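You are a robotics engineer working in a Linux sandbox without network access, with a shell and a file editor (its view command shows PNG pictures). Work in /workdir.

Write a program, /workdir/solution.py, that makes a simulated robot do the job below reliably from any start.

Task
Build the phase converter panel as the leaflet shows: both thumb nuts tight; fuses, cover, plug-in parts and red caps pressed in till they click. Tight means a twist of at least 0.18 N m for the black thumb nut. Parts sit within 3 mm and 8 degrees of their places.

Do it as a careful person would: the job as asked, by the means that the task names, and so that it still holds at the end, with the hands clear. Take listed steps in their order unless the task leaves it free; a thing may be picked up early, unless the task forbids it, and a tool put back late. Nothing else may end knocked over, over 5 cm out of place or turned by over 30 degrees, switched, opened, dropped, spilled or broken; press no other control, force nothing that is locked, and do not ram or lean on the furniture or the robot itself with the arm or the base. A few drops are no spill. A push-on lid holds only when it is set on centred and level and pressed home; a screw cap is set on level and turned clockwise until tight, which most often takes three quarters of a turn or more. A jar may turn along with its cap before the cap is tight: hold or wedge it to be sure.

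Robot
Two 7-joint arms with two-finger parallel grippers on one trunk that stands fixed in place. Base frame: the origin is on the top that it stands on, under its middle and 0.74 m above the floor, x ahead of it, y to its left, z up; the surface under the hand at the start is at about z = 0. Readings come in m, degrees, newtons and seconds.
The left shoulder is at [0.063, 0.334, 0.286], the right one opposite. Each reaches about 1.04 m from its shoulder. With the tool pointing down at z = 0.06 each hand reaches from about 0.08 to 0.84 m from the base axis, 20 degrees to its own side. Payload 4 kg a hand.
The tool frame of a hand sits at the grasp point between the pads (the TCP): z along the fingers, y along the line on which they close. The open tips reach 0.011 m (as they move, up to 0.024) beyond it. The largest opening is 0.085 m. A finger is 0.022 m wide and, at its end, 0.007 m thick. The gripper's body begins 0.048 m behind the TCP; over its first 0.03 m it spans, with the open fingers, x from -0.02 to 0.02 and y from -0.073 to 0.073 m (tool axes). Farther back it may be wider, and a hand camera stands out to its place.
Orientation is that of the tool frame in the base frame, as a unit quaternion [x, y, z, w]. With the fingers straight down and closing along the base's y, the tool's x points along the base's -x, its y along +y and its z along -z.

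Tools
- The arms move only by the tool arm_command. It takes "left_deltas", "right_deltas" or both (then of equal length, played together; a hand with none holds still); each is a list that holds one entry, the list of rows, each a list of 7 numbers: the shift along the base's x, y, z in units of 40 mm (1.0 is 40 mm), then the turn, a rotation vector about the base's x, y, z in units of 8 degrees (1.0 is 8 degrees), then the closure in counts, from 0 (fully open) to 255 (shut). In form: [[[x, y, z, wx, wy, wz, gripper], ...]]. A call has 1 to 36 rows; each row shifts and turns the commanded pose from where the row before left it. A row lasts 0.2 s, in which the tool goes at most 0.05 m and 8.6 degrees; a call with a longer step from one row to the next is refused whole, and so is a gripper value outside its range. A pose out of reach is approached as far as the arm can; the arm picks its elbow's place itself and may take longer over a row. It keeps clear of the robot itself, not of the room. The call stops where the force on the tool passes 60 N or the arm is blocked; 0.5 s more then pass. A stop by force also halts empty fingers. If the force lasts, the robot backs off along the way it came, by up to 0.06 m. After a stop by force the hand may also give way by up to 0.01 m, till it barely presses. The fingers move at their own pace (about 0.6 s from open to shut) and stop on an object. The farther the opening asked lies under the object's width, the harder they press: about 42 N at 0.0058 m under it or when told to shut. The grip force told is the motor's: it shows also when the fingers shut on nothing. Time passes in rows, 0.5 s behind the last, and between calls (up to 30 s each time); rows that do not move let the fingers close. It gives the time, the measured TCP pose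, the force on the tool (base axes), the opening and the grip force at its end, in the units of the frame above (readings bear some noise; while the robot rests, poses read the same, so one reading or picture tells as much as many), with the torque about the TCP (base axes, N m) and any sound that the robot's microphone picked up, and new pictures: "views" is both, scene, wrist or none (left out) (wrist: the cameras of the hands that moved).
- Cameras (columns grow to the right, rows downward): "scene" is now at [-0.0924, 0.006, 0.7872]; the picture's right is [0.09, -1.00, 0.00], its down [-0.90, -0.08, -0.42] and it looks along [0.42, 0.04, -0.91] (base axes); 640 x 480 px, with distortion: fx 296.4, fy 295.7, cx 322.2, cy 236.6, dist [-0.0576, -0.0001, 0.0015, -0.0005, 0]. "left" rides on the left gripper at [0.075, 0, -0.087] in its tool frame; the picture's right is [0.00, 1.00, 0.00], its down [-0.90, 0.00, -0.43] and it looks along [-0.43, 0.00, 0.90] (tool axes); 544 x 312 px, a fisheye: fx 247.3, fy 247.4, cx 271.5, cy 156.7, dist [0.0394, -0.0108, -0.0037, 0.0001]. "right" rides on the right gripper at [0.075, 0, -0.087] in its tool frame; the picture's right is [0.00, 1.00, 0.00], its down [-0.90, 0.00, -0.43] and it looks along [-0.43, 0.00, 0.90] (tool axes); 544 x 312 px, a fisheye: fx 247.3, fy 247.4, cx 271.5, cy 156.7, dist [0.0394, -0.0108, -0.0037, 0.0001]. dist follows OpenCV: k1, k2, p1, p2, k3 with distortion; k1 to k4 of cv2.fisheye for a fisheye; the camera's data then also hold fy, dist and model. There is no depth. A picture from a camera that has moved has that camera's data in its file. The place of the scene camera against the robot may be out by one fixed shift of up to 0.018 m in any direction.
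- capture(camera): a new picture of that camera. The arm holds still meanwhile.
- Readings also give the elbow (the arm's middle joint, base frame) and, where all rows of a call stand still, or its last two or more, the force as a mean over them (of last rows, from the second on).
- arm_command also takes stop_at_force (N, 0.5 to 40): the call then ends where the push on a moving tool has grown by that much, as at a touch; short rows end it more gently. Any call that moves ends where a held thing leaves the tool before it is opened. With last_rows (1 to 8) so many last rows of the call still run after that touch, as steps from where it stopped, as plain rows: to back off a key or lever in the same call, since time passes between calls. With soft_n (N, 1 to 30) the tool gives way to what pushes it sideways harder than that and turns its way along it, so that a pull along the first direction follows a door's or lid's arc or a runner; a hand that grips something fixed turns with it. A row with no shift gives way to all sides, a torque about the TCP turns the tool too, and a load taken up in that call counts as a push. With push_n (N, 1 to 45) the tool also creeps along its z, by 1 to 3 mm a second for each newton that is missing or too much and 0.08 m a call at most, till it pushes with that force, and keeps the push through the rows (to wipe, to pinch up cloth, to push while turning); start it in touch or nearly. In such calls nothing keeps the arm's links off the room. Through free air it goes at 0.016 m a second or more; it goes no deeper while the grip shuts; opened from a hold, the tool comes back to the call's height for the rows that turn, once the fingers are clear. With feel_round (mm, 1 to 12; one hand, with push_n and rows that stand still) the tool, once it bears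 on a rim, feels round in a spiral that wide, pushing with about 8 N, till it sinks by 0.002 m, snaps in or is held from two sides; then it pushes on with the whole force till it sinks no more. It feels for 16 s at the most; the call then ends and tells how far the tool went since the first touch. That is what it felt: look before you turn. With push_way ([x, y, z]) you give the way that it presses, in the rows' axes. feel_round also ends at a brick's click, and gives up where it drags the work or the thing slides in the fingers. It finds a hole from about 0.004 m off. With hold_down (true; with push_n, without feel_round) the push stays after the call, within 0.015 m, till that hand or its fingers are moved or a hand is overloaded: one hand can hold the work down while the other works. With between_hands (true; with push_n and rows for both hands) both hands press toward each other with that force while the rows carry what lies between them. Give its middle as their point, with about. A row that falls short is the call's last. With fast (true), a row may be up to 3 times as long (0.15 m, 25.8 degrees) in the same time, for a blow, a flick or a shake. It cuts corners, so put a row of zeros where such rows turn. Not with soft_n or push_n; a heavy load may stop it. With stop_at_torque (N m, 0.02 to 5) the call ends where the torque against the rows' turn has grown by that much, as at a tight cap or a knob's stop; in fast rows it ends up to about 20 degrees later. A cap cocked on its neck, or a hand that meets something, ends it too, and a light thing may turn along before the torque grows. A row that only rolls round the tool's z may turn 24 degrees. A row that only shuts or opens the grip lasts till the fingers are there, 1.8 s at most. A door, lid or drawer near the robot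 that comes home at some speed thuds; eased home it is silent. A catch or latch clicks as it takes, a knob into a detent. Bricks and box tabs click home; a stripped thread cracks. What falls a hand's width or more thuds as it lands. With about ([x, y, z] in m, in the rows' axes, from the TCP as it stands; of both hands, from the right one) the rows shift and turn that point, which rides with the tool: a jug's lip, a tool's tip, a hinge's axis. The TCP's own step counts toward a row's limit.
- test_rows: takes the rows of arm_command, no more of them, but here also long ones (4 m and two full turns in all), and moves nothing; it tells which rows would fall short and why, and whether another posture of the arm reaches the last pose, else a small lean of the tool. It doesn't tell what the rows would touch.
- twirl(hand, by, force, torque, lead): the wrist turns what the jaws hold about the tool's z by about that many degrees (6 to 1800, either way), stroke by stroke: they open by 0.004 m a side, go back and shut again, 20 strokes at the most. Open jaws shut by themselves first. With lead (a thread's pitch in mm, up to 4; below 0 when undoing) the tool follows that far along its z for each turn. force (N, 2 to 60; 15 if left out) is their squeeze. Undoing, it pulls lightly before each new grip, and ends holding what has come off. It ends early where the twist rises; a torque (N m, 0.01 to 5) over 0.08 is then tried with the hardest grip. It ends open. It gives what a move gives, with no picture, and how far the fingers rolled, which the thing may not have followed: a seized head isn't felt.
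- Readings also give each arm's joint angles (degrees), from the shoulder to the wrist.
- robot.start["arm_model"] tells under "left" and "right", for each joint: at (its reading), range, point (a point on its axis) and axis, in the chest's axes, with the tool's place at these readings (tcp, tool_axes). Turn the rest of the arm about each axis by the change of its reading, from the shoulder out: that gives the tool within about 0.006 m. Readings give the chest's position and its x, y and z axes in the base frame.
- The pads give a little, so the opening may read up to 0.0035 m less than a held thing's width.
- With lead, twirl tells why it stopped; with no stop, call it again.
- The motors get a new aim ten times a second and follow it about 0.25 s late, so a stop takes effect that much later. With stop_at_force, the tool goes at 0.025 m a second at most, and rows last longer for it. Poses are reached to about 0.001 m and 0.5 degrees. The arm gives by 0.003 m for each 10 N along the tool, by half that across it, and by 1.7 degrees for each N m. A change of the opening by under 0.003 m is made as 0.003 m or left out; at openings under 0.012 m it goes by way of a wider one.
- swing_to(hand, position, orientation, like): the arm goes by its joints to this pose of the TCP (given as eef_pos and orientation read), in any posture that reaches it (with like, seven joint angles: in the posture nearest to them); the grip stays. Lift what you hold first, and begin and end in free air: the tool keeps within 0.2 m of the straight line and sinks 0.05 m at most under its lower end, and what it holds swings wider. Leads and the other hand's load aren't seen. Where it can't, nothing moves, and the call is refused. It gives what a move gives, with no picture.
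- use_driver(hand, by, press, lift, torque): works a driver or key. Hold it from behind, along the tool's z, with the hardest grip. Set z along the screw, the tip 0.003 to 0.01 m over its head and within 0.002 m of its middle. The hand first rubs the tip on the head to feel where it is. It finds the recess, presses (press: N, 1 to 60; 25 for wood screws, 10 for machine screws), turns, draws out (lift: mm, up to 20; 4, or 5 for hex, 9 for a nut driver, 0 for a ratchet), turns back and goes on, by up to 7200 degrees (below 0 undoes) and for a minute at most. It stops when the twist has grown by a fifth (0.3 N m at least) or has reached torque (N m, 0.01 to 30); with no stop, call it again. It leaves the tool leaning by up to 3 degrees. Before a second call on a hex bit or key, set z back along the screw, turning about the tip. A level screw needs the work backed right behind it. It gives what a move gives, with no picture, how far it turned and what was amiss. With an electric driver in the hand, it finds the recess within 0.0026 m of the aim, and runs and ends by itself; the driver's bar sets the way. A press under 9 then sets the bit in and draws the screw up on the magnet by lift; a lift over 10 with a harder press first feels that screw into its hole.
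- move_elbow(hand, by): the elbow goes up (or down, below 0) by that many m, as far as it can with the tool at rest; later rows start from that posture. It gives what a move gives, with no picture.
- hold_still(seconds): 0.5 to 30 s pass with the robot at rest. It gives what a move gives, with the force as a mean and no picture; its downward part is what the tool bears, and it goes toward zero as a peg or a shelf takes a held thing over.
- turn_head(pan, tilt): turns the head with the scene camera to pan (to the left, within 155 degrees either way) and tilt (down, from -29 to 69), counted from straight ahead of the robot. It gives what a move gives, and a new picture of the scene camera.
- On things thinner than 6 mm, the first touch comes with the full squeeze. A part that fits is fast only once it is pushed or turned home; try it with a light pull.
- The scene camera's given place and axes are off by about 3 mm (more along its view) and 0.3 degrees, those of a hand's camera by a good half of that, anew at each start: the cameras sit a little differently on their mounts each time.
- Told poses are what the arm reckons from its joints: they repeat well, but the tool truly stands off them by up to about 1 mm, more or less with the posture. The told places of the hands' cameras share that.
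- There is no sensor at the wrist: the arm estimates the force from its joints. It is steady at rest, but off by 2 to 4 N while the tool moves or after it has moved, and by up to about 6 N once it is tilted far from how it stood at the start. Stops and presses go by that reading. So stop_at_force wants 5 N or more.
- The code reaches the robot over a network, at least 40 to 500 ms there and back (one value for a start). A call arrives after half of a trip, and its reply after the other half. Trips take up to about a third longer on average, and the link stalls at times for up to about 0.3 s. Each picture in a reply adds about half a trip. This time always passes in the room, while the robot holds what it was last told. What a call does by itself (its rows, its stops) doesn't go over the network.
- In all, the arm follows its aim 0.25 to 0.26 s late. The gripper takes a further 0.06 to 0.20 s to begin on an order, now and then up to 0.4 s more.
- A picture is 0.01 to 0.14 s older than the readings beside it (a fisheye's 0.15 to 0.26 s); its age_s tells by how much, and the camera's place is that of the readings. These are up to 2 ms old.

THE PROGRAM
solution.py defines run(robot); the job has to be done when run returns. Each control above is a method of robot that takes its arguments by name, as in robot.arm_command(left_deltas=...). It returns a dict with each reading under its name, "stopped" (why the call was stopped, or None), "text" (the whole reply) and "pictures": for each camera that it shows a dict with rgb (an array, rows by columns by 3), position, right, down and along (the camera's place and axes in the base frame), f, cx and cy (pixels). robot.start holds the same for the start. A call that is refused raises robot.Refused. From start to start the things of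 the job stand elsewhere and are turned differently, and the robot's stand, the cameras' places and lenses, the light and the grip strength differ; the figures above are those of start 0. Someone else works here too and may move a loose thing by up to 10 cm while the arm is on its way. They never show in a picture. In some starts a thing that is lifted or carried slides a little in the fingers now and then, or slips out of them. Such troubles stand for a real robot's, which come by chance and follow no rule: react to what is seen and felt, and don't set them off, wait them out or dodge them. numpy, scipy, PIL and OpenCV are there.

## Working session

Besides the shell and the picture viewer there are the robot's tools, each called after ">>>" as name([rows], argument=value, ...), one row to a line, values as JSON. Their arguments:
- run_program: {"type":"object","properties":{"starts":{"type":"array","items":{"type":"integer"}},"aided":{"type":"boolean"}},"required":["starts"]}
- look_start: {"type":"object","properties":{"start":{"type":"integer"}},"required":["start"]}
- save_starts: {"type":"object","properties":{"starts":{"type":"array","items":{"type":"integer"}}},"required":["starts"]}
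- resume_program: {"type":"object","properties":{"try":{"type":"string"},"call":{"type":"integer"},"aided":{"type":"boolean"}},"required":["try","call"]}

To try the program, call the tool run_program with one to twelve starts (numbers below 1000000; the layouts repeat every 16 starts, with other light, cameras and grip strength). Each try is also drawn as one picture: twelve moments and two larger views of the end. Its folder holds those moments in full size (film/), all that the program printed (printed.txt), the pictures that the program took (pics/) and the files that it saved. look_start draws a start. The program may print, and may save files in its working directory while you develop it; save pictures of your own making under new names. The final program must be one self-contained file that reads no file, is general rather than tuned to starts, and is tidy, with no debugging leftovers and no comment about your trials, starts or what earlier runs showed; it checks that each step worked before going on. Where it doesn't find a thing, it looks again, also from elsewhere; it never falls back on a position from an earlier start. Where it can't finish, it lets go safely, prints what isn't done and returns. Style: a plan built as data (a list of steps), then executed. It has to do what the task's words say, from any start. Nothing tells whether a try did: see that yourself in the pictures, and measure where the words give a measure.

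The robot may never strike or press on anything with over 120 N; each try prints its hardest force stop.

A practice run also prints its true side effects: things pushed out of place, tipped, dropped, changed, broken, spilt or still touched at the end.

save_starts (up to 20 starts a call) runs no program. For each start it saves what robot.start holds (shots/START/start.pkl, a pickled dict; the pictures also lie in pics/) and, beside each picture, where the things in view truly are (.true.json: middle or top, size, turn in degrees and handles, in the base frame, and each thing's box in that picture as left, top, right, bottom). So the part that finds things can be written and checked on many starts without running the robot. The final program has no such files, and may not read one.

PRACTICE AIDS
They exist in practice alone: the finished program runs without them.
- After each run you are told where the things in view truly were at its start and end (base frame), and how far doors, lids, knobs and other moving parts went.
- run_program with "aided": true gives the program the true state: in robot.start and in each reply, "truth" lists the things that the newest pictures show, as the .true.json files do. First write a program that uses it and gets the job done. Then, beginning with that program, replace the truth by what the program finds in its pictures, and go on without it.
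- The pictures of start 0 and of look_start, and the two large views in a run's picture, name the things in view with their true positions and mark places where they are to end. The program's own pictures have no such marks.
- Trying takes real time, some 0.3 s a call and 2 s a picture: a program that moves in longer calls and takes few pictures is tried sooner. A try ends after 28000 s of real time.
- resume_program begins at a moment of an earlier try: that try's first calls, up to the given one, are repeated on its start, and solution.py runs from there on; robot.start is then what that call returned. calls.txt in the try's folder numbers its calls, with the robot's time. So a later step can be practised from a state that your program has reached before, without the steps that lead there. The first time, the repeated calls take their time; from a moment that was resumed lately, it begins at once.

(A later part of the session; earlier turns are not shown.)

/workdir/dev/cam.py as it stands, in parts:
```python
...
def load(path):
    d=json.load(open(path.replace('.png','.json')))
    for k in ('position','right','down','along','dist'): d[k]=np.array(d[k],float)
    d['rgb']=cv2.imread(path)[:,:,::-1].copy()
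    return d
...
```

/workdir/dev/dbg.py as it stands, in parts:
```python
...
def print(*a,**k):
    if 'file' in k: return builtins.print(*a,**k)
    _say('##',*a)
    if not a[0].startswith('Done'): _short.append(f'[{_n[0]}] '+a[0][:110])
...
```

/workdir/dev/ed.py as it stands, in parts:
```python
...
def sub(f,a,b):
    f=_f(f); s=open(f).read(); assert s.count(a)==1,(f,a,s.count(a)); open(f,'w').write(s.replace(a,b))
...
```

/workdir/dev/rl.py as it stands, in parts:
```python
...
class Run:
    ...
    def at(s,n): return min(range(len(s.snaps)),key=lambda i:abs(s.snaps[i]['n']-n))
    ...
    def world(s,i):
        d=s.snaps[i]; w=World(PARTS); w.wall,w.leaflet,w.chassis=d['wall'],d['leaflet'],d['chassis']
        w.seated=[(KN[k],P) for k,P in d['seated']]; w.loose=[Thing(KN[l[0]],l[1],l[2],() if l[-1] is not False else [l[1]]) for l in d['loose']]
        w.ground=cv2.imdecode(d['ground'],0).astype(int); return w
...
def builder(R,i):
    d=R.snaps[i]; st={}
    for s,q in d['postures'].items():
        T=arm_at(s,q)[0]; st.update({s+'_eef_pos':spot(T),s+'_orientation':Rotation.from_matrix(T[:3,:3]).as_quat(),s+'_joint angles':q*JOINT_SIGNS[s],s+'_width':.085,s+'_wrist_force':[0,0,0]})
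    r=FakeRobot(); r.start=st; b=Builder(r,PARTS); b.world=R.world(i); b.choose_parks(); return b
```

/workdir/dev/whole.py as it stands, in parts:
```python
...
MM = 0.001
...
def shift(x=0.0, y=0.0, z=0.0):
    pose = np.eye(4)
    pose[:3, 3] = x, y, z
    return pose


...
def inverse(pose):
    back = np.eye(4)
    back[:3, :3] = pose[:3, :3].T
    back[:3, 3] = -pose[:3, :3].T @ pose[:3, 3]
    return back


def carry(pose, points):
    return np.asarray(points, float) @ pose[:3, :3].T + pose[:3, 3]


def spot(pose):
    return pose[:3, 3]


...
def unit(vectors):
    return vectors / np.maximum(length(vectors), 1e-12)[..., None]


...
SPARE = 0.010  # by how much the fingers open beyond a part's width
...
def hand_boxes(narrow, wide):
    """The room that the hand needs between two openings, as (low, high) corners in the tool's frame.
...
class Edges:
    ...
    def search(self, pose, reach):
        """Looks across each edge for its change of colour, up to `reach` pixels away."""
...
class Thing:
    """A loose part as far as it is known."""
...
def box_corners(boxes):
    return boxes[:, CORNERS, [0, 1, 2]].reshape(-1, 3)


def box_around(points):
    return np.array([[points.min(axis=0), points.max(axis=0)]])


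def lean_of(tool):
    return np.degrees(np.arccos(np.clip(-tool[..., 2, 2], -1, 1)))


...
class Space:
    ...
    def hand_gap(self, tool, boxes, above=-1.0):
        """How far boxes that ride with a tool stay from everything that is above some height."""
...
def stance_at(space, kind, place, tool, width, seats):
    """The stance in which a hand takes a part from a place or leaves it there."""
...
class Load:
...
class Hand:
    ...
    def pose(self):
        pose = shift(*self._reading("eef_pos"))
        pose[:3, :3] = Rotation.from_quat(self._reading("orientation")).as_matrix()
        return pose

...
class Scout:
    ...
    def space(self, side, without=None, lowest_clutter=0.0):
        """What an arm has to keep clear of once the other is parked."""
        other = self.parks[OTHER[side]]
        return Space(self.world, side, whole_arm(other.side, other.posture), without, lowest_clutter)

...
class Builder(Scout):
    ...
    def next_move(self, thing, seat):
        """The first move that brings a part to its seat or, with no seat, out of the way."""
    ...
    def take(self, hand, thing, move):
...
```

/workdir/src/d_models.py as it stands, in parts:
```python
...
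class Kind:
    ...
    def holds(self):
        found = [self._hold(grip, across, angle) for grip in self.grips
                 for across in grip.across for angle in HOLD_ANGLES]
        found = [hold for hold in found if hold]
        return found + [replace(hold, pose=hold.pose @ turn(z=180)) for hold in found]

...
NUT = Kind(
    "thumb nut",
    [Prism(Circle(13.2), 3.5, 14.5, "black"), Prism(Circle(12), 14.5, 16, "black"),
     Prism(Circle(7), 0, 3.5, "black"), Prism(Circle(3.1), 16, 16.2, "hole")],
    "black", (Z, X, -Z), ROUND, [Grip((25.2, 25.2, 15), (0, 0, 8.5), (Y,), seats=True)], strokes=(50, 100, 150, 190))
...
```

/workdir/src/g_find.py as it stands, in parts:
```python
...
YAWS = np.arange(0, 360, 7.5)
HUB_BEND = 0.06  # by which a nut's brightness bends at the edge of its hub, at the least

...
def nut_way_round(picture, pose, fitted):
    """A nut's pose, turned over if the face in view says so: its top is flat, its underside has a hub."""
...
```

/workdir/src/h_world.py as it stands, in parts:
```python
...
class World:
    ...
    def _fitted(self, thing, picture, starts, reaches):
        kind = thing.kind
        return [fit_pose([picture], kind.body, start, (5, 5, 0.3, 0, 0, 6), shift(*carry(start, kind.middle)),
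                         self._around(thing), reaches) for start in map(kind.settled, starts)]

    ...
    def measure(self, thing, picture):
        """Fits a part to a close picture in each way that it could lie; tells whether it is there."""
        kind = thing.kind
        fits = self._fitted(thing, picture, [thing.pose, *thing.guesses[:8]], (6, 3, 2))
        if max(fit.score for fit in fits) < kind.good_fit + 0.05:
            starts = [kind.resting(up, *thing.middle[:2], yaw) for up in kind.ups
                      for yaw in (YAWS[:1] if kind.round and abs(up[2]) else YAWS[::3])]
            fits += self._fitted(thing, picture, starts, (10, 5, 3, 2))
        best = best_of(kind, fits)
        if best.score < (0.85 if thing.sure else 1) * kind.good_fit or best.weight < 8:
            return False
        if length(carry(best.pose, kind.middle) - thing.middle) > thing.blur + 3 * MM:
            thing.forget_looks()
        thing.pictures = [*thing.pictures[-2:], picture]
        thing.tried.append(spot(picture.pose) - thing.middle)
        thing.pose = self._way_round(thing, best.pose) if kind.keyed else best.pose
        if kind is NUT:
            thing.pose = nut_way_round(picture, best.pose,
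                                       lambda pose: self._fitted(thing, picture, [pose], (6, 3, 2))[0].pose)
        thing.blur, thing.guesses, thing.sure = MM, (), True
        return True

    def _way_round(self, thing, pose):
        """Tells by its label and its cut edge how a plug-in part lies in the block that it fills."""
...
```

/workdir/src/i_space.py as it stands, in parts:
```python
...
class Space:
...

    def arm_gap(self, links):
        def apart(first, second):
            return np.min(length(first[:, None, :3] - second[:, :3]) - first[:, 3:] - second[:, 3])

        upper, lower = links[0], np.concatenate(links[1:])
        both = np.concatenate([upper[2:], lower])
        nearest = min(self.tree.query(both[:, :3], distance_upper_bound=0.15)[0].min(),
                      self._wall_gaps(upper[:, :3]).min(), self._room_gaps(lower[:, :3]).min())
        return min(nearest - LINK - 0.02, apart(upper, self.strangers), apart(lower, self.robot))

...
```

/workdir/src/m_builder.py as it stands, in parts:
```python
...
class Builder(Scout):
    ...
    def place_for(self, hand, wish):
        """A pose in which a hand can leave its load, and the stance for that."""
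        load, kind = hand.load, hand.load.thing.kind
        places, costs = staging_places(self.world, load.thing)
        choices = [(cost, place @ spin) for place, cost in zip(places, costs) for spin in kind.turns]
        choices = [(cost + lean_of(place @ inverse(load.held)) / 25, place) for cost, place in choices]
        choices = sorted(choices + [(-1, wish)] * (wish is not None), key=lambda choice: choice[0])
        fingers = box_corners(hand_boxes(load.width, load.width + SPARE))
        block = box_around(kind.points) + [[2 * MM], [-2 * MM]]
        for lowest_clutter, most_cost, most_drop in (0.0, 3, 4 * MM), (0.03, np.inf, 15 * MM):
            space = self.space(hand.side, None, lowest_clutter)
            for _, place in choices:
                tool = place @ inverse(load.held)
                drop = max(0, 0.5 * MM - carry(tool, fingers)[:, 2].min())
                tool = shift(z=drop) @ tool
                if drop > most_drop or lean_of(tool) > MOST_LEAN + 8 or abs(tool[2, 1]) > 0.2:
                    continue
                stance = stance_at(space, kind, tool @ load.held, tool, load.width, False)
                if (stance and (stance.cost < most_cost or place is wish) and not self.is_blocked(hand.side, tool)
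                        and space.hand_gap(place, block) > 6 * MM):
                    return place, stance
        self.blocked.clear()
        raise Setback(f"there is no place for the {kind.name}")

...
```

```bash
cd /workdir; sed -n 150,213p src/d_models.py; cd dev; cat lib.py | head -30; python - <<'E'
from rl import *
R=Run(32,234)
i=R.at(608); print(R.snaps[i]['n'])
b=builder(R,i+1)   # snapshot with load
d=R.snaps[i+1]; print(d['n'],d['load'] and d['load'][0],[ (l[0],np.round(spot(l[1])/MM)) for l in d['loose'] if 'nut' in l[0]])
held=d['load'][1]; print(np.round(held,3))
for h in NUT.holds[:len(NUT.holds)//2]: print(np.round(spot(h.pose)/MM,1),np.round(h.pose[:3,2],2),h.rank,h.seats)
E
```

```text
        for depth in (12, 8, 4, 0, -4) if leans else ():
            tip = depth * MM * way
            for up, lean in leans:
                least = (1.8 + 11 * np.sin(np.radians(lean))) * MM - half @ np.abs(up)
                tip = tip + max(0, least - tip @ up) * up
            pose[:3, 3] = np.array(grip.centre) * MM + tip - tip_reach(width) * way
            boxes = hand_boxes(width + 3 * MM, width + SPARE)
            if box_gaps(boxes, carry(inverse(pose), self.points)).min() > 0.5 * MM:
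                return Hold(pose, width, grip.seats and way @ self.ups[0] < -0.999, grip.rank)
        return None


def plug_in(name, width, depth, height, colour, label):
    """A block with a label on top and one cut edge as its key, on which a squarish one may come to rest."""
    body = [Prism(Rect(width, depth, cut=8), 0, height, colour)]
    body += [Prism(outline, height, height + 0.2, paint) for outline, paint in label]
    size = width, depth, height
    grips = [Grip(size, (0, 0, height / 2), (X, Y, Z)),
             Grip((width, depth, height - 13), (0, 0, height / 2 + 6.5), (X, Y), seats=True)]
    on_its_key = (unit(X + Y),) * (abs(width - depth) < 16)
    return Kind(name, body, colour, (Z, X, -X, Y, -Y, -Z, *on_its_key), [np.eye(4)], grips)


def capacitor(name, colour):
    body = [Prism(Circle(20), 0, 66, colour), Prism(Circle(11), 66, 86.5, "cream")]
    grips = [Grip((40, 40, 38), (0, 0, 47), (Y,), seats=True), Grip((22, 22, 16), (0, 0, 78), (Y,), rank=8)]
    return Kind(name, body, "cream", (Z, X), ROUND, grips, good_fit=0.43)


ROUND = [turn(z=angle) for angle in range(0, 360, 15)]
TWO_WAYS = [np.eye(4), turn(z=180)]

FUSE = Kind(
    "fuse",
    [Prism(Circle(7), -14, 14, "yellow"),
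     Prism(Circle(7), 14, 25.2, "steel"), Prism(Circle(7), -25.2, -14, "steel")],
    "yellow", (X,), ROUND + [turn(x=180) @ spin for spin in ROUND],
    [Grip((14, 14, 28), (0, 0, 0), (Y,), seats=True), Grip((14, 14, 14), (0, 0, 18), (Y,), rank=4),
     Grip((14, 14, 50.4), (0, 0, 0), (Z,), rank=4)])
COVER = Kind(
    "fuse cover",
    [Prism(Rect(100.5, 70.4), 0, 33, "amber"), Prism(Rect(40, 14), 33, 47, "orange")],
    "amber", (Z, X, Y, -Z), TWO_WAYS,
    [Grip((40, 14, 14), (0, 0, 40), (Y,), seats=True), Grip((100, 70.4, 33), (0, 0, 16.5), (Y,), rank=3),
     Grip((30, 70.4, 33), (35, 0, 16.5), (Y,), rank=3), Grip((30, 70.4, 33), (-35, 0, 16.5), (Y,), rank=3),
     Grip((100, 70.4, 33), (0, 0, 16.5), (Z,), rank=3)])
BLOCK = plug_in("green terminal block", 20, 40, 28, "green",
                [(Circle(3.6, 0.7, y), "grey") for y in (-10.8, 0, 10.8)])
RELAY = plug_in("blue relay", 34, 34, 46, "blue",
                [(Circle(3, x, 10.3), "grey") for x in (-10, 0, 10)]
                + [(Rect(11.5, 6.5, 0, 2.2), "white")])
CONTACTOR = plug_in("white contactor", 44, 54, 55, "cream",
                    [(Circle(4, x, 19), "grey") for x in (-13, 0, 13)]
                    + [(Rect(14.5, 10, 0, 4.7), "orange")])
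RUN_CAPACITOR = capacitor("run capacitor", "grey")
START_CAPACITOR = capacitor("start capacitor", "black")
STRAP = Kind(
    "clamp strap",
    [Prism(Rect(236, 36), 0, 8, "brown",
           [Circle(11.7, x) for x in (-52, 0, 52)] + [Circle(3.5, x) for x in (-104, 104)])],
    "brown", (Z,), TWO_WAYS,
    [Grip((22, 36, height), (x, 0, 8 - height / 2), (Y,), seats=True, rank=x / 20 + 16 / height)
     for x, height in ((26, 16), (26, 8), (56, 8), (104, 16), (104, 8))], floors=(0.012, 0.0),
    good_fit=0.5)
import glob, os, sys, json, pickle
os.environ['OMP_NUM_THREADS']=os.environ['OPENBLAS_NUM_THREADS']='1'
_src=''.join(open(f).read() for f in sorted(glob.glob('/workdir/src/*.py')))
if not os.path.exists('/workdir/dev/whole.py') or open('/workdir/dev/whole.py').read()!=_src:
    open('/workdir/dev/whole.tmp%d'%os.getpid(),'w').write(_src); os.replace('/workdir/dev/whole.tmp%d'%os.getpid(),'/workdir/dev/whole.py')
sys.dont_write_bytecode=True
from whole import *
import cam, mont
from mont import grid, save
NOM=np.eye(4); NOM[:3,:3]=Rotation.from_matrix(np.array([[0,1,0],[-0.902,0,-0.4317],[-0.4317,0,0.902]]).T).as_matrix(); NOM[:3,3]=[0.0745,0,-0.0875]
def pic(f,w=0.085):
    p=Picture(cam.load(f)); p.name=f
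    if p.fisheye:
        p.tool=p.told@inverse(NOM); p.hands=[(hand_shadow(w),p.tool)]
    return p
def draw(p,body,pose,others=(),half=None,k=3,centre=None,reach=2,flip=True):
    e=Edges(p,body,pose,others)
    if half is None: M=np.array([[k,0,(k-1)/2],[0,k,(k-1)/2]],float); size=tuple(int(v*k) for v in p.size)
    else:
        u,v=p.project(spot(pose) if centre is None else centre); M=np.array([[k,0,k*(half-u)],[0,k,k*(half-v)]],float); size=(int(2*half*k),)*2
    im=cv2.warpAffine(p.rgb,M,size,flags=cv2.INTER_CUBIC).clip(0,255); im=(255*(im/255)**0.75).astype(np.uint8)
    if len(e.points):
        e.search(pose,reach); px=e.lay(pose)[0]; m=e.misses(pose)[0]
        for q,w,r in zip(px,e.weight,m):
            c=(0,255,0) if w>0.1 and abs(r)<0.7 else (255,255,0) if w>0.1 and abs(r)<1.5 else (255,0,255)
            cv2.circle(im,tuple(np.round((M@[*q,1])*8).astype(int)),9,c,-1,cv2.LINE_AA,3)
    return np.ascontiguousarray(im[::-1,::-1]) if p.fisheye and flip else im
def logged(f):
    out=[]
    for d,tool,cp,w,tag in pickle.load(open(f,'rb')):
608
617 thumb nut []
[[ 0.335  0.579  0.743 -0.002]
 [-0.866  0.5    0.    -0.   ]
 [-0.372 -0.644  0.669  0.017]
 [ 0.     0.     0.     1.   ]]
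[ 0.   0.  -9.9] [0. 0. 1.] 0.0 False
[ -3.1   0.  -11.9] [0.26 0.   0.97] 0.0 False
[ -6.    0.  -12.1] [0.5  0.   0.87] 0.0 False
[ -8.1   0.  -11. ] [0.67 0.   0.74] 0.0 False
[ -9.    0.  -10.1] [0.74 0.   0.67] 0.0 False
[-9.   0.  27.1] [ 0.74  0.   -0.67] 0.0 False
[-8.1  0.  28. ] [ 0.67  0.   -0.74] 0.0 False
[-6.   0.  29.1] [ 0.5   0.   -0.87] 0.0 False
[-3.1  0.  28.9] [ 0.26  0.   -0.97] 0.0 False
[-0.   0.  26.9] [ 0.  0. -1.] 0.0 True
[ 3.1  0.  28.9] [-0.26  0.   -0.97] 0.0 False
[ 6.   0.  29.1] [-0.5   0.   -0.87] 0.0 False
[13.5  0.  28. ] [-0.67  0.   -0.74] 0.0 False
[14.4  0.  27.1] [-0.74  0.   -0.67] 0.0 False
[15.5  0.  14.5] [-0.87  0.   -0.5 ] 0.0 False
[15.3  0.  11.6] [-0.97  0.   -0.26] 0.0 False
[13.3  0.   8.5] [-1.  0. -0.] 0.0 False
[15.3  0.   5.4] [-0.97  0.    0.26] 0.0 False
[15.5  0.   2.5] [-0.87  0.    0.5 ] 0.0 False
[ 14.4   0.  -10.1] [-0.74  0.    0.67] 0.0 False
[ 13.5   0.  -11. ] [-0.67  0.    0.74] 0.0 False
[  6.    0.  -12.1] [-0.5   0.    0.87] 0.0 False
[  3.1   0.  -11.9] [-0.26  0.    0.97] 0.0 False
```

```bash
cd /workdir/dev; python - <<'E'
from rl import *
R=Run(32,234)
i=R.at(608)
b=builder(R,i+1); d=R.snaps[i+1]
b0=builder(R,i); b0.world=R.world(i+1)
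P=[l for l in R.snaps[i]['loose'] if 'nut' in l[0]][0][1]
t=Thing(NUT,P,MM); b0.world.loose.append(t); t.pictures=[1]
print(np.round(P,3))
mv=b0.next_move(t,b0.world.chassis@shift(-.104,.046,.104))
print(mv.take.side,lean_of(mv.take.way[-1]),np.round(mv.place,3),np.round(mv.held,4))
hand=b.hands[mv.take.side]; hand.load=Load(t,mv.hold.width,mv.held)
tool=mv.place@inverse(mv.held); print('put lean',lean_of(tool),tool[2,1])
fingers = box_corners(hand_boxes(hand.load.width, hand.load.width + SPARE)); print('lowest',carry(tool,fingers)[:,2].min())
sp=b.space(hand.side,None,0.0)
st=stance_at(sp,NUT,tool@mv.held,tool,mv.hold.width,False); print(st and st.cost)
block = box_around(NUT.points) + [[2 * MM], [-2 * MM]]
print('block gap',sp.hand_gap(mv.place,block), carry(mv.place,box_corners(block))[:,2].min())
E
```

```text
[[-0.866  0.5    0.     0.325]
 [ 0.5    0.866 -0.    -0.255]
 [-0.    -0.    -1.     0.016]
 [ 0.     0.     0.     1.   ]]
right 48.00000000000001 [[ 0.433 -0.75  -0.5    0.384]
 [ 0.25  -0.433  0.866 -0.327]
 [-0.866 -0.5    0.     0.013]
 [ 0.     0.     0.     1.   ]] [[-0.5795 -0.3346  0.7431 -0.0022]
 [ 0.5    -0.866  -0.     -0.    ]
 [ 0.6436  0.3716  0.6691  0.0175]
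 [ 0.      0.      0.      1.    ]]
put lean 41.99999999999993 -1.001336556612701e-16
lowest 0.0023999999999999855
0.75
block gap -1.0 -0.002099484522385729
```

```bash
cd /workdir; grep -v "path\|TOUCH" runs/032_start234/log.txt | sed -n '/^\[462/,/FLIPPED/p' | cut -c1-170; for s in 224 225 234 235; do echo $s; grep BEND runs/032_start$s/log.txt | awk '{printf "%s ",$NF}'; echo; done; grep -n "def nut_way_round" -B3 -A32 src/*.py
```

```text
[462|1093]    ! arm_command stopped in row 4 (left hand): the held thing left the tool; the commanded pose is now the measured one None 
[462|1093] ## Trying again: the thumb nut slipped out of the fingers.
[463|1094]  search [342,-249,60]
[463|1094]  travel left [326,-240,190] lean 22 q [-72,38,0,79,20,48,-53] cost 7.5
[468|1102]  travel left [381,-227,205] lean 0 q [-60,52,0,44,0,84,-90] cost 6.2
[470|1106]  travel left [303,-227,205] lean 0 q [-66,45,0,57,0,78,144] cost 7.5
[473|1120]   see +thumb nut [362,-231,8] up[0, 0, 1] z-142
[473|1120]  travel left [419,-174,128] lean 42 q [-35,56,0,65,-43,73,118] cost 0.8
[475|1124]   BEND 0.007
[475|1124]   NUTFACE [-0,-0,1] -> [-0,-0,1] lie
[475|1124]   measure True thumb nut [362,-231,8] up[0, 0, 1] z-125 moved [-0.3,-0,0] best 0.79/65 of 9 doubts 0 []
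[479|1133]   down False d[-0.1,-0.2,-0.5] r[-0.2,0.1,0] F 0.5
[481|1136]   took 24.9 25.2
[481|1136]  travel left [407,527,128] lean 42 q [44,55,-18,70,3,97,162] cost 1.4
[483|1143]    ! swing_to stopped (left hand): the held thing left the tool; the commanded pose is now the measured one thud 
[483|1143] ## Trying again: the thumb nut slipped out of the fingers.
[483|1143]  search [411,484,174]
[483|1143]  travel left [411,502,190] lean 22 q [39,28,0,97,-18,70,138] cost 7.4
[486|1147]   see +thumb nut [610,559,8] up[0, 0, 1] z-144
[486|1147]  travel left [540,519,128] lean 42 q [16,29,0,131,-25,-23,12] cost 1.1
[489|1158]   BEND 0.019
[489|1158]   NUTFACE [-0,-0,1] -> [-0,-0,1] lie
[489|1158]   measure True thumb nut [609,558,8] up[0, 0, 1] z-123 moved [0,0,0] best 0.81/65 of 9 doubts 0 []
[493|1167]   down False d[-0.1,0.1,-0.4] r[0.1,0,-0.1] F 2.2
[495|1170]   took 26.0 25.2
[495|1170]  travel left [486,-277,128] lean 42 q [-40,57,0,62,-50,52,94] cost 1.3
[497|1176]    REFUSED swing_to the robot refused a call: it found no way there; nothing moved [40,57,0,62,-50,52,94] [0.486,-0.277,0.128]
[499|1180]   in hand 0.31 0.89/57 d[0.1,0.2,-1.2] r[0,0,0]
[502|1188]   down True d[0.8,-1.5,6.1] r[-0.3,-0.1,-0.2] F -0.4
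[505|1191]  travel left [396,-286,127] lean 48 q [-56,46,-21,98,-68,-31,-121] cost 0.8
[509|1206]   BEND 0.061
[509|1206]   NUTFACE [-0,0,1] -> [0,-0,-1] lie
[509|1206]   measure True thumb nut [468,-360,8] up[0, 0, -1] z-50 moved [2.3,-2.5,0] best 0.81/55 of 10 doubts 0 []
[509|1206] ## FLIPPED
224
0.007 0.007 0.006 0.005 0.006 0.043 0.008 0.017 
225
0.019 0.010 0.015 0.012 
234
0.013 0.019 0.011 0.010 0.013 0.046 0.025 0.036 0.027 0.032 0.046 0.030 0.030 0.014 0.011 0.045 0.022 0.011 0.009 0.057 0.043 0.034 0.025 0.031 0.007 0.019 0.061 0.048 0.028 0.030 0.205 0.233 0.225 0.251 0.262 0.258 0.213 0.216 0.096 0.264 0.049 0.010 0.012 
235
0.010 0.008 0.004 0.008 0.011 0.010 0.006 0.010 0.006 0.007 0.004 0.008 0.012 0.014 0.009 0.007 0.012 0.007 0.015 0.008 0.012 0.029 0.014 0.005 0.011 0.013 0.028 0.008 0.023 0.008 0.005 0.014 0.009 0.015 0.030 0.031 
src/g_find.py-71-    return [pose for _, _, pose in sorted(guesses, key=lambda guess: -guess[0])[:4]]
src/g_find.py-72-
src/g_find.py-73-
src/g_find.py:74:def nut_way_round(picture, pose, fitted):
src/g_find.py-75-    """A nut's pose, turned over if the face in view says so: its top is flat, its underside has a hub."""
src/g_find.py-76-    facing = unit(spot(picture.pose) - spot(pose)) @ pose[:3, 2]
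src/g_find.py-77-    top_in_view = pose if facing > 0 else fitted(pose @ NUT_OVER)
src/g_find.py-78-    radii = MM * np.array([[5.5, 6], [7, 7.5], [9, 9.5]])
src/g_find.py-79-    rings = carry(top_in_view, radii[..., None, None] * RING + NUT.corners[1, 2] * Z)
src/g_find.py-80-    if abs(facing) < 0.5 or not picture.read_at(~picture.silhouette(picture.hands), rings).all():
src/g_find.py-81-        return pose
src/g_find.py-82-    shade = cv2.GaussianBlur(np.log(picture.rgb.mean(axis=2) + 8), (0, 0), 0.5)
src/g_find.py-83-    inner, middle, outer = sample(shade, picture.project(rings)).mean(axis=1)
src/g_find.py-84-    bend = np.abs(gaussian_filter(inner - 2 * middle + outer, 1.5, mode="wrap")).mean()
src/g_find.py-85-    return fitted(top_in_view @ NUT_OVER) if bend > HUB_BEND else top_in_view
src/g_find.py-86-
src/g_find.py-87-
src/g_find.py-88-class Blob:
src/g_find.py-89-    """A patch of one colour, told by how far its shadow on a floor reaches in each direction."""
src/g_find.py-90-
src/g_find.py-91-    def __init__(self, picture, contour, hidden):
src/g_find.py-92-        self.picture, self.outline = picture, contour[:, 0].astype(float)
src/g_find.py-93-        self.open = hidden[contour[:, 0, 1], contour[:, 0, 0]]
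src/g_find.py-94-        self.centre = (self.outline.min(axis=0) + self.outline.max(axis=0)) / 2
src/g_find.py-95-        self.area = cv2.contourArea(contour) + len(contour) / 2
src/g_find.py-96-
src/g_find.py-97-    def lies_on(self, bench, hidden):
src/g_find.py-98-        """The share of its surroundings, where these are in view, that is bare bench."""
src/g_find.py-99-        ring = self.outline + 5 * unit(self.outline - self.centre)
src/g_find.py-100-        column, row = np.clip(np.round(ring), 0, self.picture.size - 1).astype(int).T
src/g_find.py-101-        return (np.sum(bench[row, column] & ~hidden[row, column]) + 1) / (np.sum(~hidden[row, column]) + 2)
src/g_find.py-102-
src/g_find.py-103-    def size(self, height):
src/g_find.py-104-        """Its area in square metres, were it so high above the bench."""
src/g_find.py-105-        return self.area * self.picture.scale_at(self.picture.on_level(self.centre, height)) ** 2
src/g_find.py-106-
```

```bash
cd /workdir; cp -r src src_bak11; grep -n "HUB_BEND" src/*.py; cd dev; python - <<'E'
from ed import *
sub('m_builder.py','''        block = box_around(kind.points) + [[2 * MM], [-2 * MM]]
''','')
sub('m_builder.py','''space.hand_gap(place, block) > 6 * MM):''','''space.part_gap(carry(place, kind.points)) > 5 * MM):''')
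sub('i_space.py','''    def arm_gap(self, links):''','''    def part_gap(self, points):
        gaps, nearest = self.tree.query(points)
        return (gaps - self.pads[nearest]).min()

    def arm_gap(self, links):''')
sub('g_find.py','''def nut_way_round(picture, pose, fitted):
    """A nut's pose, turned over if the face in view says so: its top is flat, its underside has a hub."""
    facing = unit(spot(picture.pose) - spot(pose)) @ pose[:3, 2]
''','''def nut_way_round(picture, pose, believed, fitted):
    """A nut's pose, turned over if the face in view says so: its top is flat, its underside has a hub."""
    toward = unit(spot(picture.pose) - spot(pose))
    facing, least = toward @ pose[:3, 2], HUB_BEND * (0.7 if toward @ believed[:3, 2] < 0 else 1)
''')
sub('g_find.py','if bend > HUB_BEND else','if bend > least else')
sub('h_world.py','''        thing.pose = self._way_round(thing, best.pose) if kind.keyed else best.pose
        if kind is NUT:
            thing.pose = nut_way_round(picture, best.pose,
                                       lambda pose: self._fitted(thing, picture, [pose], (6, 3, 2))[0].pose)
''','''        if kind is NUT:
            thing.pose = nut_way_round(picture, best.pose, thing.pose,
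                                       lambda pose: self._fitted(thing, picture, [pose], (6, 3, 2))[0].pose)
        else:
            thing.pose = self._way_round(thing, best.pose) if kind.keyed else best.pose
''')
E
cd ..; sed -i 's/^HUB_BEND = 0.06/HUB_BEND = 0.085/' src/g_find.py; grep -n "HUB_BEND" src/*.py; cat dev/ed.py; grep -h "in hand" runs/03[01]_start*/log.txt | head -3
```

```text
src/g_find.py:7:HUB_BEND = 0.06  # by which a nut's brightness bends at the edge of its hub, at the least
src/g_find.py:85:    return fitted(top_in_view @ NUT_OVER) if bend > HUB_BEND else top_in_view
src/g_find.py:7:HUB_BEND = 0.085  # by which a nut's brightness bends at the edge of its hub, at the least
src/g_find.py:77:    facing, least = toward @ pose[:3, 2], HUB_BEND * (0.7 if toward @ believed[:3, 2] < 0 else 1)
def _f(f): return '/workdir/src/'+(f if f.endswith('.py') else f+'.py')
def sub(f,a,b):
    f=_f(f); s=open(f).read(); assert s.count(a)==1,(f,a,s.count(a)); open(f,'w').write(s.replace(a,b))
def between(f,a,b,new):
    f=_f(f); s=open(f).read(); assert s.count(a)==1,(f,a,s.count(a)); i=s.index(a); j=s.index(b,i) if b else len(s); open(f,'w').write(s[:i]+new+s[j:])
[35|132]   in hand 0.31 0.88/24 d[-0.6,-0.1,-0.5] r[-0,-0,-0.1]
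[59|180]   in hand 0.89 0.89/26 d[-0.4,-0,-0.3] r[-0,-0.1,0]
[80|223]   in hand 0.94 0.82/72 d[0,-0,-0.6] r[-0.3,0,0.5]
```

```bash
cd /workdir; python - <<'E'
import glob,re,collections
D=collections.defaultdict(list)
for f in sorted(glob.glob('runs/029_start*/log.txt')+glob.glob('runs/03[01]_start*/log.txt')):
    step=None;L=open(f).read().split('\n')
    for i,l in enumerate(L):
        if '==' in l: step=re.sub(r'first |second |third | \d+s','',l.split('== ')[1])
        m=re.search(r'in hand ([\d.]+) ([\d.]+)/(\d+) (d\S+) (r\S+)',l)
        if m and 'chassis' in L[i+1]:
            D[step].append((max(float(m[1]) if False else 0,float(m[2])),float(m[1]),f[5:17],l[:12],m[4]))
for k,v in D.items():
    v.sort(); print(k,len(v),[ (a,b,c[-3:],d.split('|')[0],e) for a,b,c,d,e in v[:6]])
E
```

```text
press in the fuse 108 [(0.56, 0.17, '214', '[34', 'd[-1.5,0.1,-0.4]'), (0.58, 0.07, '201', '[60', 'd[-1.2,0.3,-0.4]'), (0.58, 0.16, '229', '[37', 'd[-0.9,0.5,-0.3]'), (0.58, 0.17, '206', '[89', 'd[-0.3,0.3,-0.3]'), (0.58, 0.21, '237', '[85', 'd[-0.7,0,-0.2]'), (0.59, 0.14, '229', '[84', 'd[-1.3,0.5,-0.4]')]
press on the fuse cover 36 [(0.5, 0.19, '209', '[154', 'd[-1.2,0.2,0.2]'), (0.56, 0.3, '225', '[158', 'd[0.7,-0.4,-0.2]'), (0.65, 0.37, '217', '[114', 'd[0.2,0.5,-0.2]'), (0.65, 0.42, '239', '[147', 'd[0.1,-0.1,0.2]'), (0.66, 0.37, '237', '[109', 'd[-0.1,0.3,-0]'), (0.66, 0.38, '218', '[154', 'd[-0.5,0.6,-0.1]')]
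plug in the terminal block 40 [(0.65, 0.07, '213', '[205', 'd[-0.7,0.7,0.4]'), (0.65, 0.13, '221', '[156', 'd[-0.8,-0.5,0.4]'), (0.66, 0.09, '200', '[200', 'd[-0.9,-0.6,0.4]'), (0.66, 0.09, '204', '[259', 'd[-1.3,-0.5,0.3]'), (0.66, 0.1, '216', '[184', 'd[-0.5,-0.6,0.4]'), (0.67, 0.07, '219', '[228', 'd[-0.5,-0.6,0.1]')]
plug in the relay 35 [(0.62, 0.08, '211', '[325', 'd[-0.9,0.3,0.5]'), (0.62, 0.16, '255', '[297', 'd[0.2,0.5,-0.6]'), (0.63, 0.19, '220', '[336', 'd[-0.7,0.5,0.3]'), (0.64, 0.05, '237', '[214', 'd[-0.9,1,0.5]'), (0.66, 0.05, '228', '[273', 'd[-0.2,-0.2,-0.1]'), (0.66, 0.12, '213', '[255', 'd[0.1,0.5,0]')]
plug in the contactor 34 [(0.33, 0.17, '225', '[377', 'd[1.7,-0.3,1.7]'), (0.58, 0.05, '208', '[406', 'd[-0.2,0.1,-1]'), (0.66, 0.05, '255', '[380', 'd[0,0.6,-0.9]'), (0.67, 0.02, '209', '[360', 'd[-0,0,-1.2]'), (0.69, 0.14, '204', '[425', 'd[0,0.7,-1.2]'), (0.69, 0.14, '224', '[378', 'd[-0.3,-0.1,3.6]')]
stand the run capacitor in its ring 68 [(0.48, 0.11, '222', '[405', 'd[-0.2,0.5,-0.6]'), (0.51, 0.09, '208', '[439', 'd[-1.2,0.1,0.3]'), (0.51, 0.1, '201', '[481', 'd[-0.7,0.6,-0.5]'), (0.52, 0.07, '224', '[410', 'd[-0.9,0.2,0]'), (0.52, 0.07, '239', '[465', 'd[-0.1,-0.1,0.2]'), (0.53, 0.11, '217', '[399', 'd[-0.7,0.6,-0.5]')]
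stand the start capacitor in its ring 34 [(0.5, 0.14, '212', '[413', 'd[-0.8,-0.2,-0.6]'), (0.5, 0.22, '204', '[469', 'd[0.1,0.5,-1]'), (0.51, 0.16, '231', '[392', 'd[0.7,0.2,1.2]'), (0.51, 0.18, '226', '[399', 'd[-0.6,0.3,-0.4]'), (0.52, 0.15, '210', '[383', 'd[-0.2,0.2,-1]'), (0.52, 0.17, '222', '[367', 'd[-0.3,0.3,-0.5]')]
lay the strap over the capacitors 34 [(0.79, 0.67, '229', '[434', 'd[-0.1,0.7,-1]'), (0.79, 0.7, '211', '[507', 'd[-0.5,0.1,-0.4]'), (0.8, 0.21, '214', '[428', 'd[-0.4,0.4,-1.7]'), (0.8, 0.28, '228', '[428', 'd[0.2,-0.2,-0.6]'), (0.81, 0.28, '212', '[452', 'd[0.3,-0.1,-0.9]'), (0.81, 0.65, '255', '[467', 'd[0.2,0.5,-0.8]')]
screw the thumb nut tight 78 [(0.45, 0.08, '239', '[505', 'd[-0.3,0.1,-0.3]'), (0.46, 0.07, '255', '[488', 'd[-0.5,0.3,-0.6]'), (0.47, 0.05, '207', '[560', 'd[-0.1,0.3,-0.4]'), (0.56, 0.09, '200', '[425', 'd[0.2,0.4,-0.1]'), (0.59, 0.05, '228', '[494', 'd[0.4,-0.2,-0.2]'), (0.62, 0.09, '204', '[592', 'd[-0.3,0.5,-0.5]')]
press on the red cap 106 [(0.16, 0.07, '227', '[621', 'd[0,0,0]'), (0.16, 0.11, '227', '[650', 'd[0,0,0]'), (0.17, 0.13, '227', '[591', 'd[0,0,0]'), (0.17, 0.16, '211', '[695', 'd[0,0,0]'), (0.2, 0.16, '211', '[671', 'd[0,0,0]'), (0.21, 0.07, '211', '[645', 'd[0,0,0]')]
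```

```bash
cd /workdir; for f in runs/031_start227 runs/029_start211; do echo $f; grep -v "path" $f/log.txt | awk -F'[[|]' '($2>=575 && $2<=720 && "'$f'"~/227/) || ($2>=625 && $2<=760 && "'$f'"~/211/)' | cut -c1-210 | grep -v TOUCH | head -75; done
```

```text
runs/031_start227
[577|1704]   seated True 0.78/76 d[-0.1,1,-1.1] r[-0.8,-1,0] chassis 0.78/275 d[-0.2,0.1,-0] r[0,0,0]
[577|1704] ## Done: press on the second red cap.
[577|1704] == press on the third red cap 1724s
[577|1704]  plan red cap ('left', 0, '0.0', 'seat') 0.2s
[577|1704]  travel right [116,-645,380] lean 0 q [-80,1,0,92,0,87,90] cost 0.0
[579|1713]  travel left [450,456,127] lean 0 q [18,27,0,109,-0,44,-147] cost 0.0
[583|1720]   measure True red cap [449,455,8] up[0, 0, 1] z-42 moved [-0.5,-0.7,-0] best 0.94/71 of 9 doubts 0 []
[583|1720]  plan red cap ('left', 0, '0.0', 'seat') 0.2s
[587|1729]   down False d[0.1,0.2,0.1] r[0.1,-0,0.1] F 1.5
[589|1732]   took 29.2 29.4
[589|1732]  travel left [342,-36,177] lean 0 q [-52,28,0,95,-0,57,9] cost 0.0
[591|1741]   in hand 0.13 0.17/48 d[0,0,0] r[0,0,0]
[591|1741]   chassis 0.64/191 d[-0.6,0.1,-0] r[0,0,-0]
[594|1746]   down False d[-0.4,0.1,-0.8] r[0.1,-0.1,0] F 0.6
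[595|1747]   touch True d[0.2,-0.6,8.7] r[0.1,-0.1,0] [-51,31,-2,98,1,51,8]
[595|1747]   entered True d[0.2,-0.6,4.7] r[0.1,-0.1,0] [-51,31,-2,98,1,51,8]
[605|1759]   push False 4.7:0 4.7:4 4.7:7 4.6:12 4.6:15 4.6:18 4.5:22 4.5:26 4.5:30 4.4:34 4.3:37
[607|1777]   FEEL d[0.8,-0.6,0.3] r[-0.1,0.2,0.3] 6.8
[618|1790]   push False 4.7:-0 4.4:10 4.2:14 4.1:17 3.9:20 3.8:26 3.7:30 3.6:30 3.6:36 3.5:39 3.5:43 3.5:47
[619|1792]  travel left [342,-36,177] lean 0 q [-52,28,0,95,-0,57,9] cost 0.0
[621|1794]   in hand 0.07 0.16/48 d[0,0,0] r[0,0,0]
[621|1794]   chassis 0.64/198 d[-0,-0,-0] r[0,0,0]
[624|1798]   down False d[-0.3,-0.2,0.1] r[-0.3,-0.2,0.2] F 2.5
[625|1800]   touch True d[0.2,-0.2,7.8] r[-0.3,-0.2,0.2] [-51,31,-1,98,1,50,8]
[625|1800]   entered True d[0.2,-0.2,3.8] r[-0.3,-0.2,0.2] [-51,31,-1,98,1,50,8]
[636|1812]   push False 3.8:2 3.8:6 3.8:9 3.8:13 3.7:17 3.7:21 3.7:25 3.6:29 3.6:33 3.6:37 3.6:41 3.6:44
[638|1831]   FEEL d[0.7,-0.5,0.5] r[-0.1,-0.1,0.5] 10.5
[647|1842]   push False 3.9:2 4.0:11 4.0:15 4.0:20 4.0:24 3.9:27 3.9:31 3.9:34 3.8:38 3.8:42
[648|1843]  travel left [342,-36,177] lean 0 q [-52,28,0,95,-0,57,9] cost 0.0
[650|1845]   in hand 0.11 0.16/47 d[0,0,0] r[0,0,0]
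[650|1845]   chassis 0.64/200 d[-0,-0,-0] r[0,0,-0]
[653|1849]   down False d[-0.1,0.3,-0.5] r[0.1,-0.1,0.2] F 2.3
[654|1851]   touch True d[0.1,-0,7.8] r[0.1,-0.1,0.2] [-51,31,-1,98,1,51,8]
[654|1851]   entered True d[0.1,-0,3.8] r[0.1,-0.1,0.2] [-51,31,-1,98,1,51,8]
[665|1864]   push False 3.8:2 3.7:6 3.8:10 3.7:14 3.7:18 3.7:21 3.7:25 3.7:29 3.7:33 3.6:37 3.6:41 3.6:45
[667|1882]   FEEL d[0.3,0.5,0.6] r[-0.2,0.1,-0.9] 8.200000000000001
[675|1891]   push False 3.8:2 4.1:12 4.1:16 4.1:19 4.1:24 4.1:26 4.1:29 4.1:35 4.0:38
[676|1892] ## Trying again: the red cap does not go into its place.
[676|1892]  travel left [385,335,127] lean 0 q [-29,22,39,124,-21,40,-141] cost 1.0
[679|1903]   in hand 0.00 0.10/50 d[0,0,0] r[0,0,0]
[682|1910]   down False d[-0.4,-0,-0.3] r[-0.2,0.3,-0.2] F 3.5
[685|1915]  plan red cap ('left', 0, '1.0', 'seat') 0.3s
[685|1915]  travel left [385,335,127] lean 0 q [-29,22,39,124,-21,40,-141] cost 1.0
[688|1918]   measure True red cap [383,334,15] up[1, 0, 0] z-104 moved [0,0,0] best 0.90/50 of 9 doubts 0 []
[688|1918]  plan red cap ('left', 42, '4.3', 'red cap [440,395,9] up[0, 0, 1] z-16') 0.9s
[688|1918]  travel left [363,251,127] lean 42 q [-66,36,26,119,27,53,-140] cost 4.3
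[690|1924]   measure True red cap [383,334,15] up[1, 0, 0] z-104 moved [0.2,0.1,0] best 0.92/62 of 1 doubts 0 []
[690|1924]  plan red cap ('left', 42, '4.3', 'red cap [385,335,8] up[0, 0, 1] z-105') 0.6s
[694|1934]   down False d[-0.3,0.3,-0] r[-0.2,-0.1,0.2] F 3.8
[696|1936]   took 29.2 29.4
[696|1936]  travel left [452,402,127] lean 48 q [23,56,0,70,-16,99,-18] cost 0.1
[700|1949]   in hand 0.92 0.93/63 d[-0.6,0.3,-0.3] r[-0.1,0.2,0.1]
[703|1957]   down True d[-0.4,-0.2,4] r[-0.2,0.1,-0.2] F 2.5
[706|1961]  plan red cap ('left', 0, '1.0', 'seat') 0.2s
[706|1961]  travel left [385,335,127] lean 0 q [1,18,0,124,0,38,-44] cost 1.0
[710|1969]   measure True red cap [385,335,9] up[0, 0, 1] z-113 moved [0,0,0] best 0.83/71 of 9 doubts 0 []
[710|1969]  plan red cap ('left', 0, '1.0', 'seat') 0.2s
[710|1969]  travel left [385,335,127] lean 0 q [31,22,-39,124,21,40,-67] cost 1.0
[712|1973]   measure True red cap [385,335,9] up[0, 0, 1] z-117 moved [0,-0,0] best 0.85/71 of 1 doubts 0 []
[712|1973]  plan red cap ('left', 0, '1.0', 'seat') 0.2s
[716|1981]   down False d[-0.3,-0.2,-0.3] r[-0,0,0] F 2.0
[718|1984]   took 29.2 29.4
[718|1984]  travel left [342,-36,177] lean 0 q [-52,28,0,95,-0,57,9] cost 0.0
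runs/029_start211
[628|1778]    ! arm_command None snap 
[628|1778]   push True 1.3:3 1.2:6 1.1:11 1.0:14 0.0:17
[632|1782]   seated True 0.82/77 d[-0.2,0.6,-0.6] r[-1.6,-0.8,-0] chassis 0.78/279 d[0.4,0,-0] r[0,0,-0]
[632|1782] ## Done: press on the second red cap.
[632|1782] == press on the third red cap 1900s
[632|1782]  plan red cap ('left', 0, '0.1', 'seat') 0.2s
[632|1782]  travel right [116,-645,380] lean 0 q [-80,1,0,92,0,87,90] cost 0.0
[634|1790]  travel left [450,456,127] lean 0 q [18,27,0,109,0,44,-157] cost 0.1
[637|1797]   measure True red cap [450,456,8] up[0, 0, 1] z-30 moved [0,-0,0.1] best 0.93/68 of 9 doubts 0 []
[637|1797]  plan red cap ('left', 0, '0.0', 'seat') 0.2s
[641|1804]   down False d[-0.2,-0.2,0.4] r[-0.2,0,0.1] F -0.4
[643|1807]   took 29.3 29.4
[643|1807]  travel left [342,-36,177] lean 0 q [-52,28,0,95,-0,57,9] cost 0.0
[645|1816]   in hand 0.07 0.21/47 d[0,0,0] r[0,0,0]
[645|1816]   chassis 0.61/199 d[0.5,-0.8,-0] r[0,0,0.2]
[648|1820]   down False d[0.2,0.1,0.1] r[0.1,-0.1,-0] F -0.4
[649|1822]   touch True d[1,-0.6,8.7] r[-0.2,-0.3,-0] [-51,32,-2,98,2,51,7]
[649|1822]   entered d[1,-0.6,4.7] r[-0.2,-0.3,-0] [-51,32,-2,98,2,51,7]
[658|1831]   push False 4.7:1 4.6:5 4.6:9 4.4:13 4.4:17 4.4:21 4.4:25 4.4:28 4.3:32 4.4:36
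[660|1849]   FEEL d[0.4,0,0.3] r[0.1,0.5,0.3] 7.0
[668|1858]   push False 4.5:1 4.7:11 4.7:13 4.6:17 4.6:21 4.6:22 4.6:28 4.6:32 4.6:36
[669|1859]  travel left [343,-37,177] lean 0 q [-52,28,0,95,-0,57,9] cost 0.0
[671|1861]   in hand 0.16 0.20/47 d[0,0,0] r[0,0,0]
[671|1861]   chassis 0.59/198 d[-0.1,-0.2,-0] r[0,0,-0]
[674|1864]   down False d[0.2,0,-0.2] r[0.2,0.1,0] F -0.2
[675|1866]   touch True d[0.4,-0.2,8.8] r[0.2,0.1,0] [-51,32,-2,97,1,51,8]
[675|1866]   entered d[0.4,-0.2,4.8] r[0.2,0.1,0] [-51,32,-2,97,1,51,8]
[683|1874]   push False 4.8:2 4.7:6 4.7:10 4.7:15 4.7:18 4.7:22 4.7:26 4.7:30 4.6:34
[685|1892]   FEEL d[0.2,0.4,0.2] r[-0.2,-0.1,0.3] 7.9
[692|1900]   push False 4.8:4 4.8:12 4.5:16 4.5:22 4.5:24 4.5:29 4.4:31 4.4:36
[693|1901]  travel left [343,-37,177] lean 0 q [-52,28,0,94,-0,57,9] cost 0.0
[695|1902]   in hand 0.16 0.17/47 d[0,0,0] r[0,0,0]
[695|1902]   chassis 0.57/202 d[0,0,-0] r[0,0,0.1]
[698|1906]   down False d[0.1,0.3,-0.2] r[-0.2,-0,-0.2] F -1.5
[699|1908]   touch True d[0.9,-0.7,8.7] r[-0.2,-0,-0.2] [-51,32,-2,98,1,51,8]
[699|1908]   entered d[0.9,-0.7,4.7] r[-0.2,-0,-0.2] [-51,32,-2,98,1,51,8]
[708|1917]   push False 4.7:1 4.6:5 4.6:9 4.6:13 4.6:15 4.6:20 4.6:22 4.6:26 4.6:30 4.6:34
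[710|1936]   FEEL d[0.7,-0.4,0.2] r[0,0,-0.1] 8.5
[717|1943]   push False 4.7:1 4.7:11 4.6:16 4.7:20 4.6:23 4.6:26 4.6:30 4.6:34
[718|1944] ## Trying again: the red cap does not go into its place.
[718|1944]  travel left [390,335,127] lean 0 q [-29,23,38,123,-21,41,-141] cost 0.9
[721|1954]   in hand 0.00 0.10/51 d[0,0,0] r[0,0,0]
[724|1961]   down False d[-0.5,-0.1,-0.2] r[-0.2,0.3,-0.2] F -0.8
[727|1964]  plan red cap ('left', 0, '0.9', 'seat') 0.2s
[727|1964]  travel left [390,335,127] lean 0 q [1,19,0,123,0,38,-149] cost 0.9
[730|1970]   measure True red cap [391,333,8] up[0, 0, 1] z-26 moved [-0,-0,-0] best 0.94/68 of 9 doubts 0 []
[730|1970]  plan red cap ('left', 0, '0.9', 'seat') 0.2s
[734|1977]   down False d[-0.4,0.4,0.1] r[0.1,0.1,0.3] F 0.8
[736|1980]   took 29.3 29.4
[736|1980]  travel left [343,-37,177] lean 0 q [-52,28,0,95,-0,57,9] cost 0.0
[739|1991]   in hand 0.09 0.79/49 d[-0.9,0.2,0.9] r[-0.1,0,-0]
[739|1991]   chassis 0.73/201 d[0,-0,-0] r[0,0,-0.1]
[742|1994]   down False d[-0.3,-0.3,-0.3] r[-0.1,-0.1,0.2] F 2.3
[743|1996]   touch True d[0.5,0.1,5.3] r[-0.1,-0.1,0.2] [-52,32,-1,98,1,50,8]
[743|1996]   entered d[0.5,0.1,1.3] r[-0.1,-0.1,0.2] [-52,32,-1,98,1,50,8]
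[750|2003]    ! arm_command None snap 
[750|2003]   push True 1.3:2 1.2:5 1.1:8 1.1:12 1.0:16 1.0:20 0.9:24 -0.2:26
[754|2007]   seated True 0.76/76 d[-0.2,0.2,-0.5] r[-1.4,-0.8,0] chassis 0.74/231 d[-0,0,-0] r[0,0,-0]
[754|2007] ## Done: press on the third red cap.
[754|2007]  travel left [116,645,380] lean 0 q [80,1,-0,92,0,87,-90] cost 0.0
```

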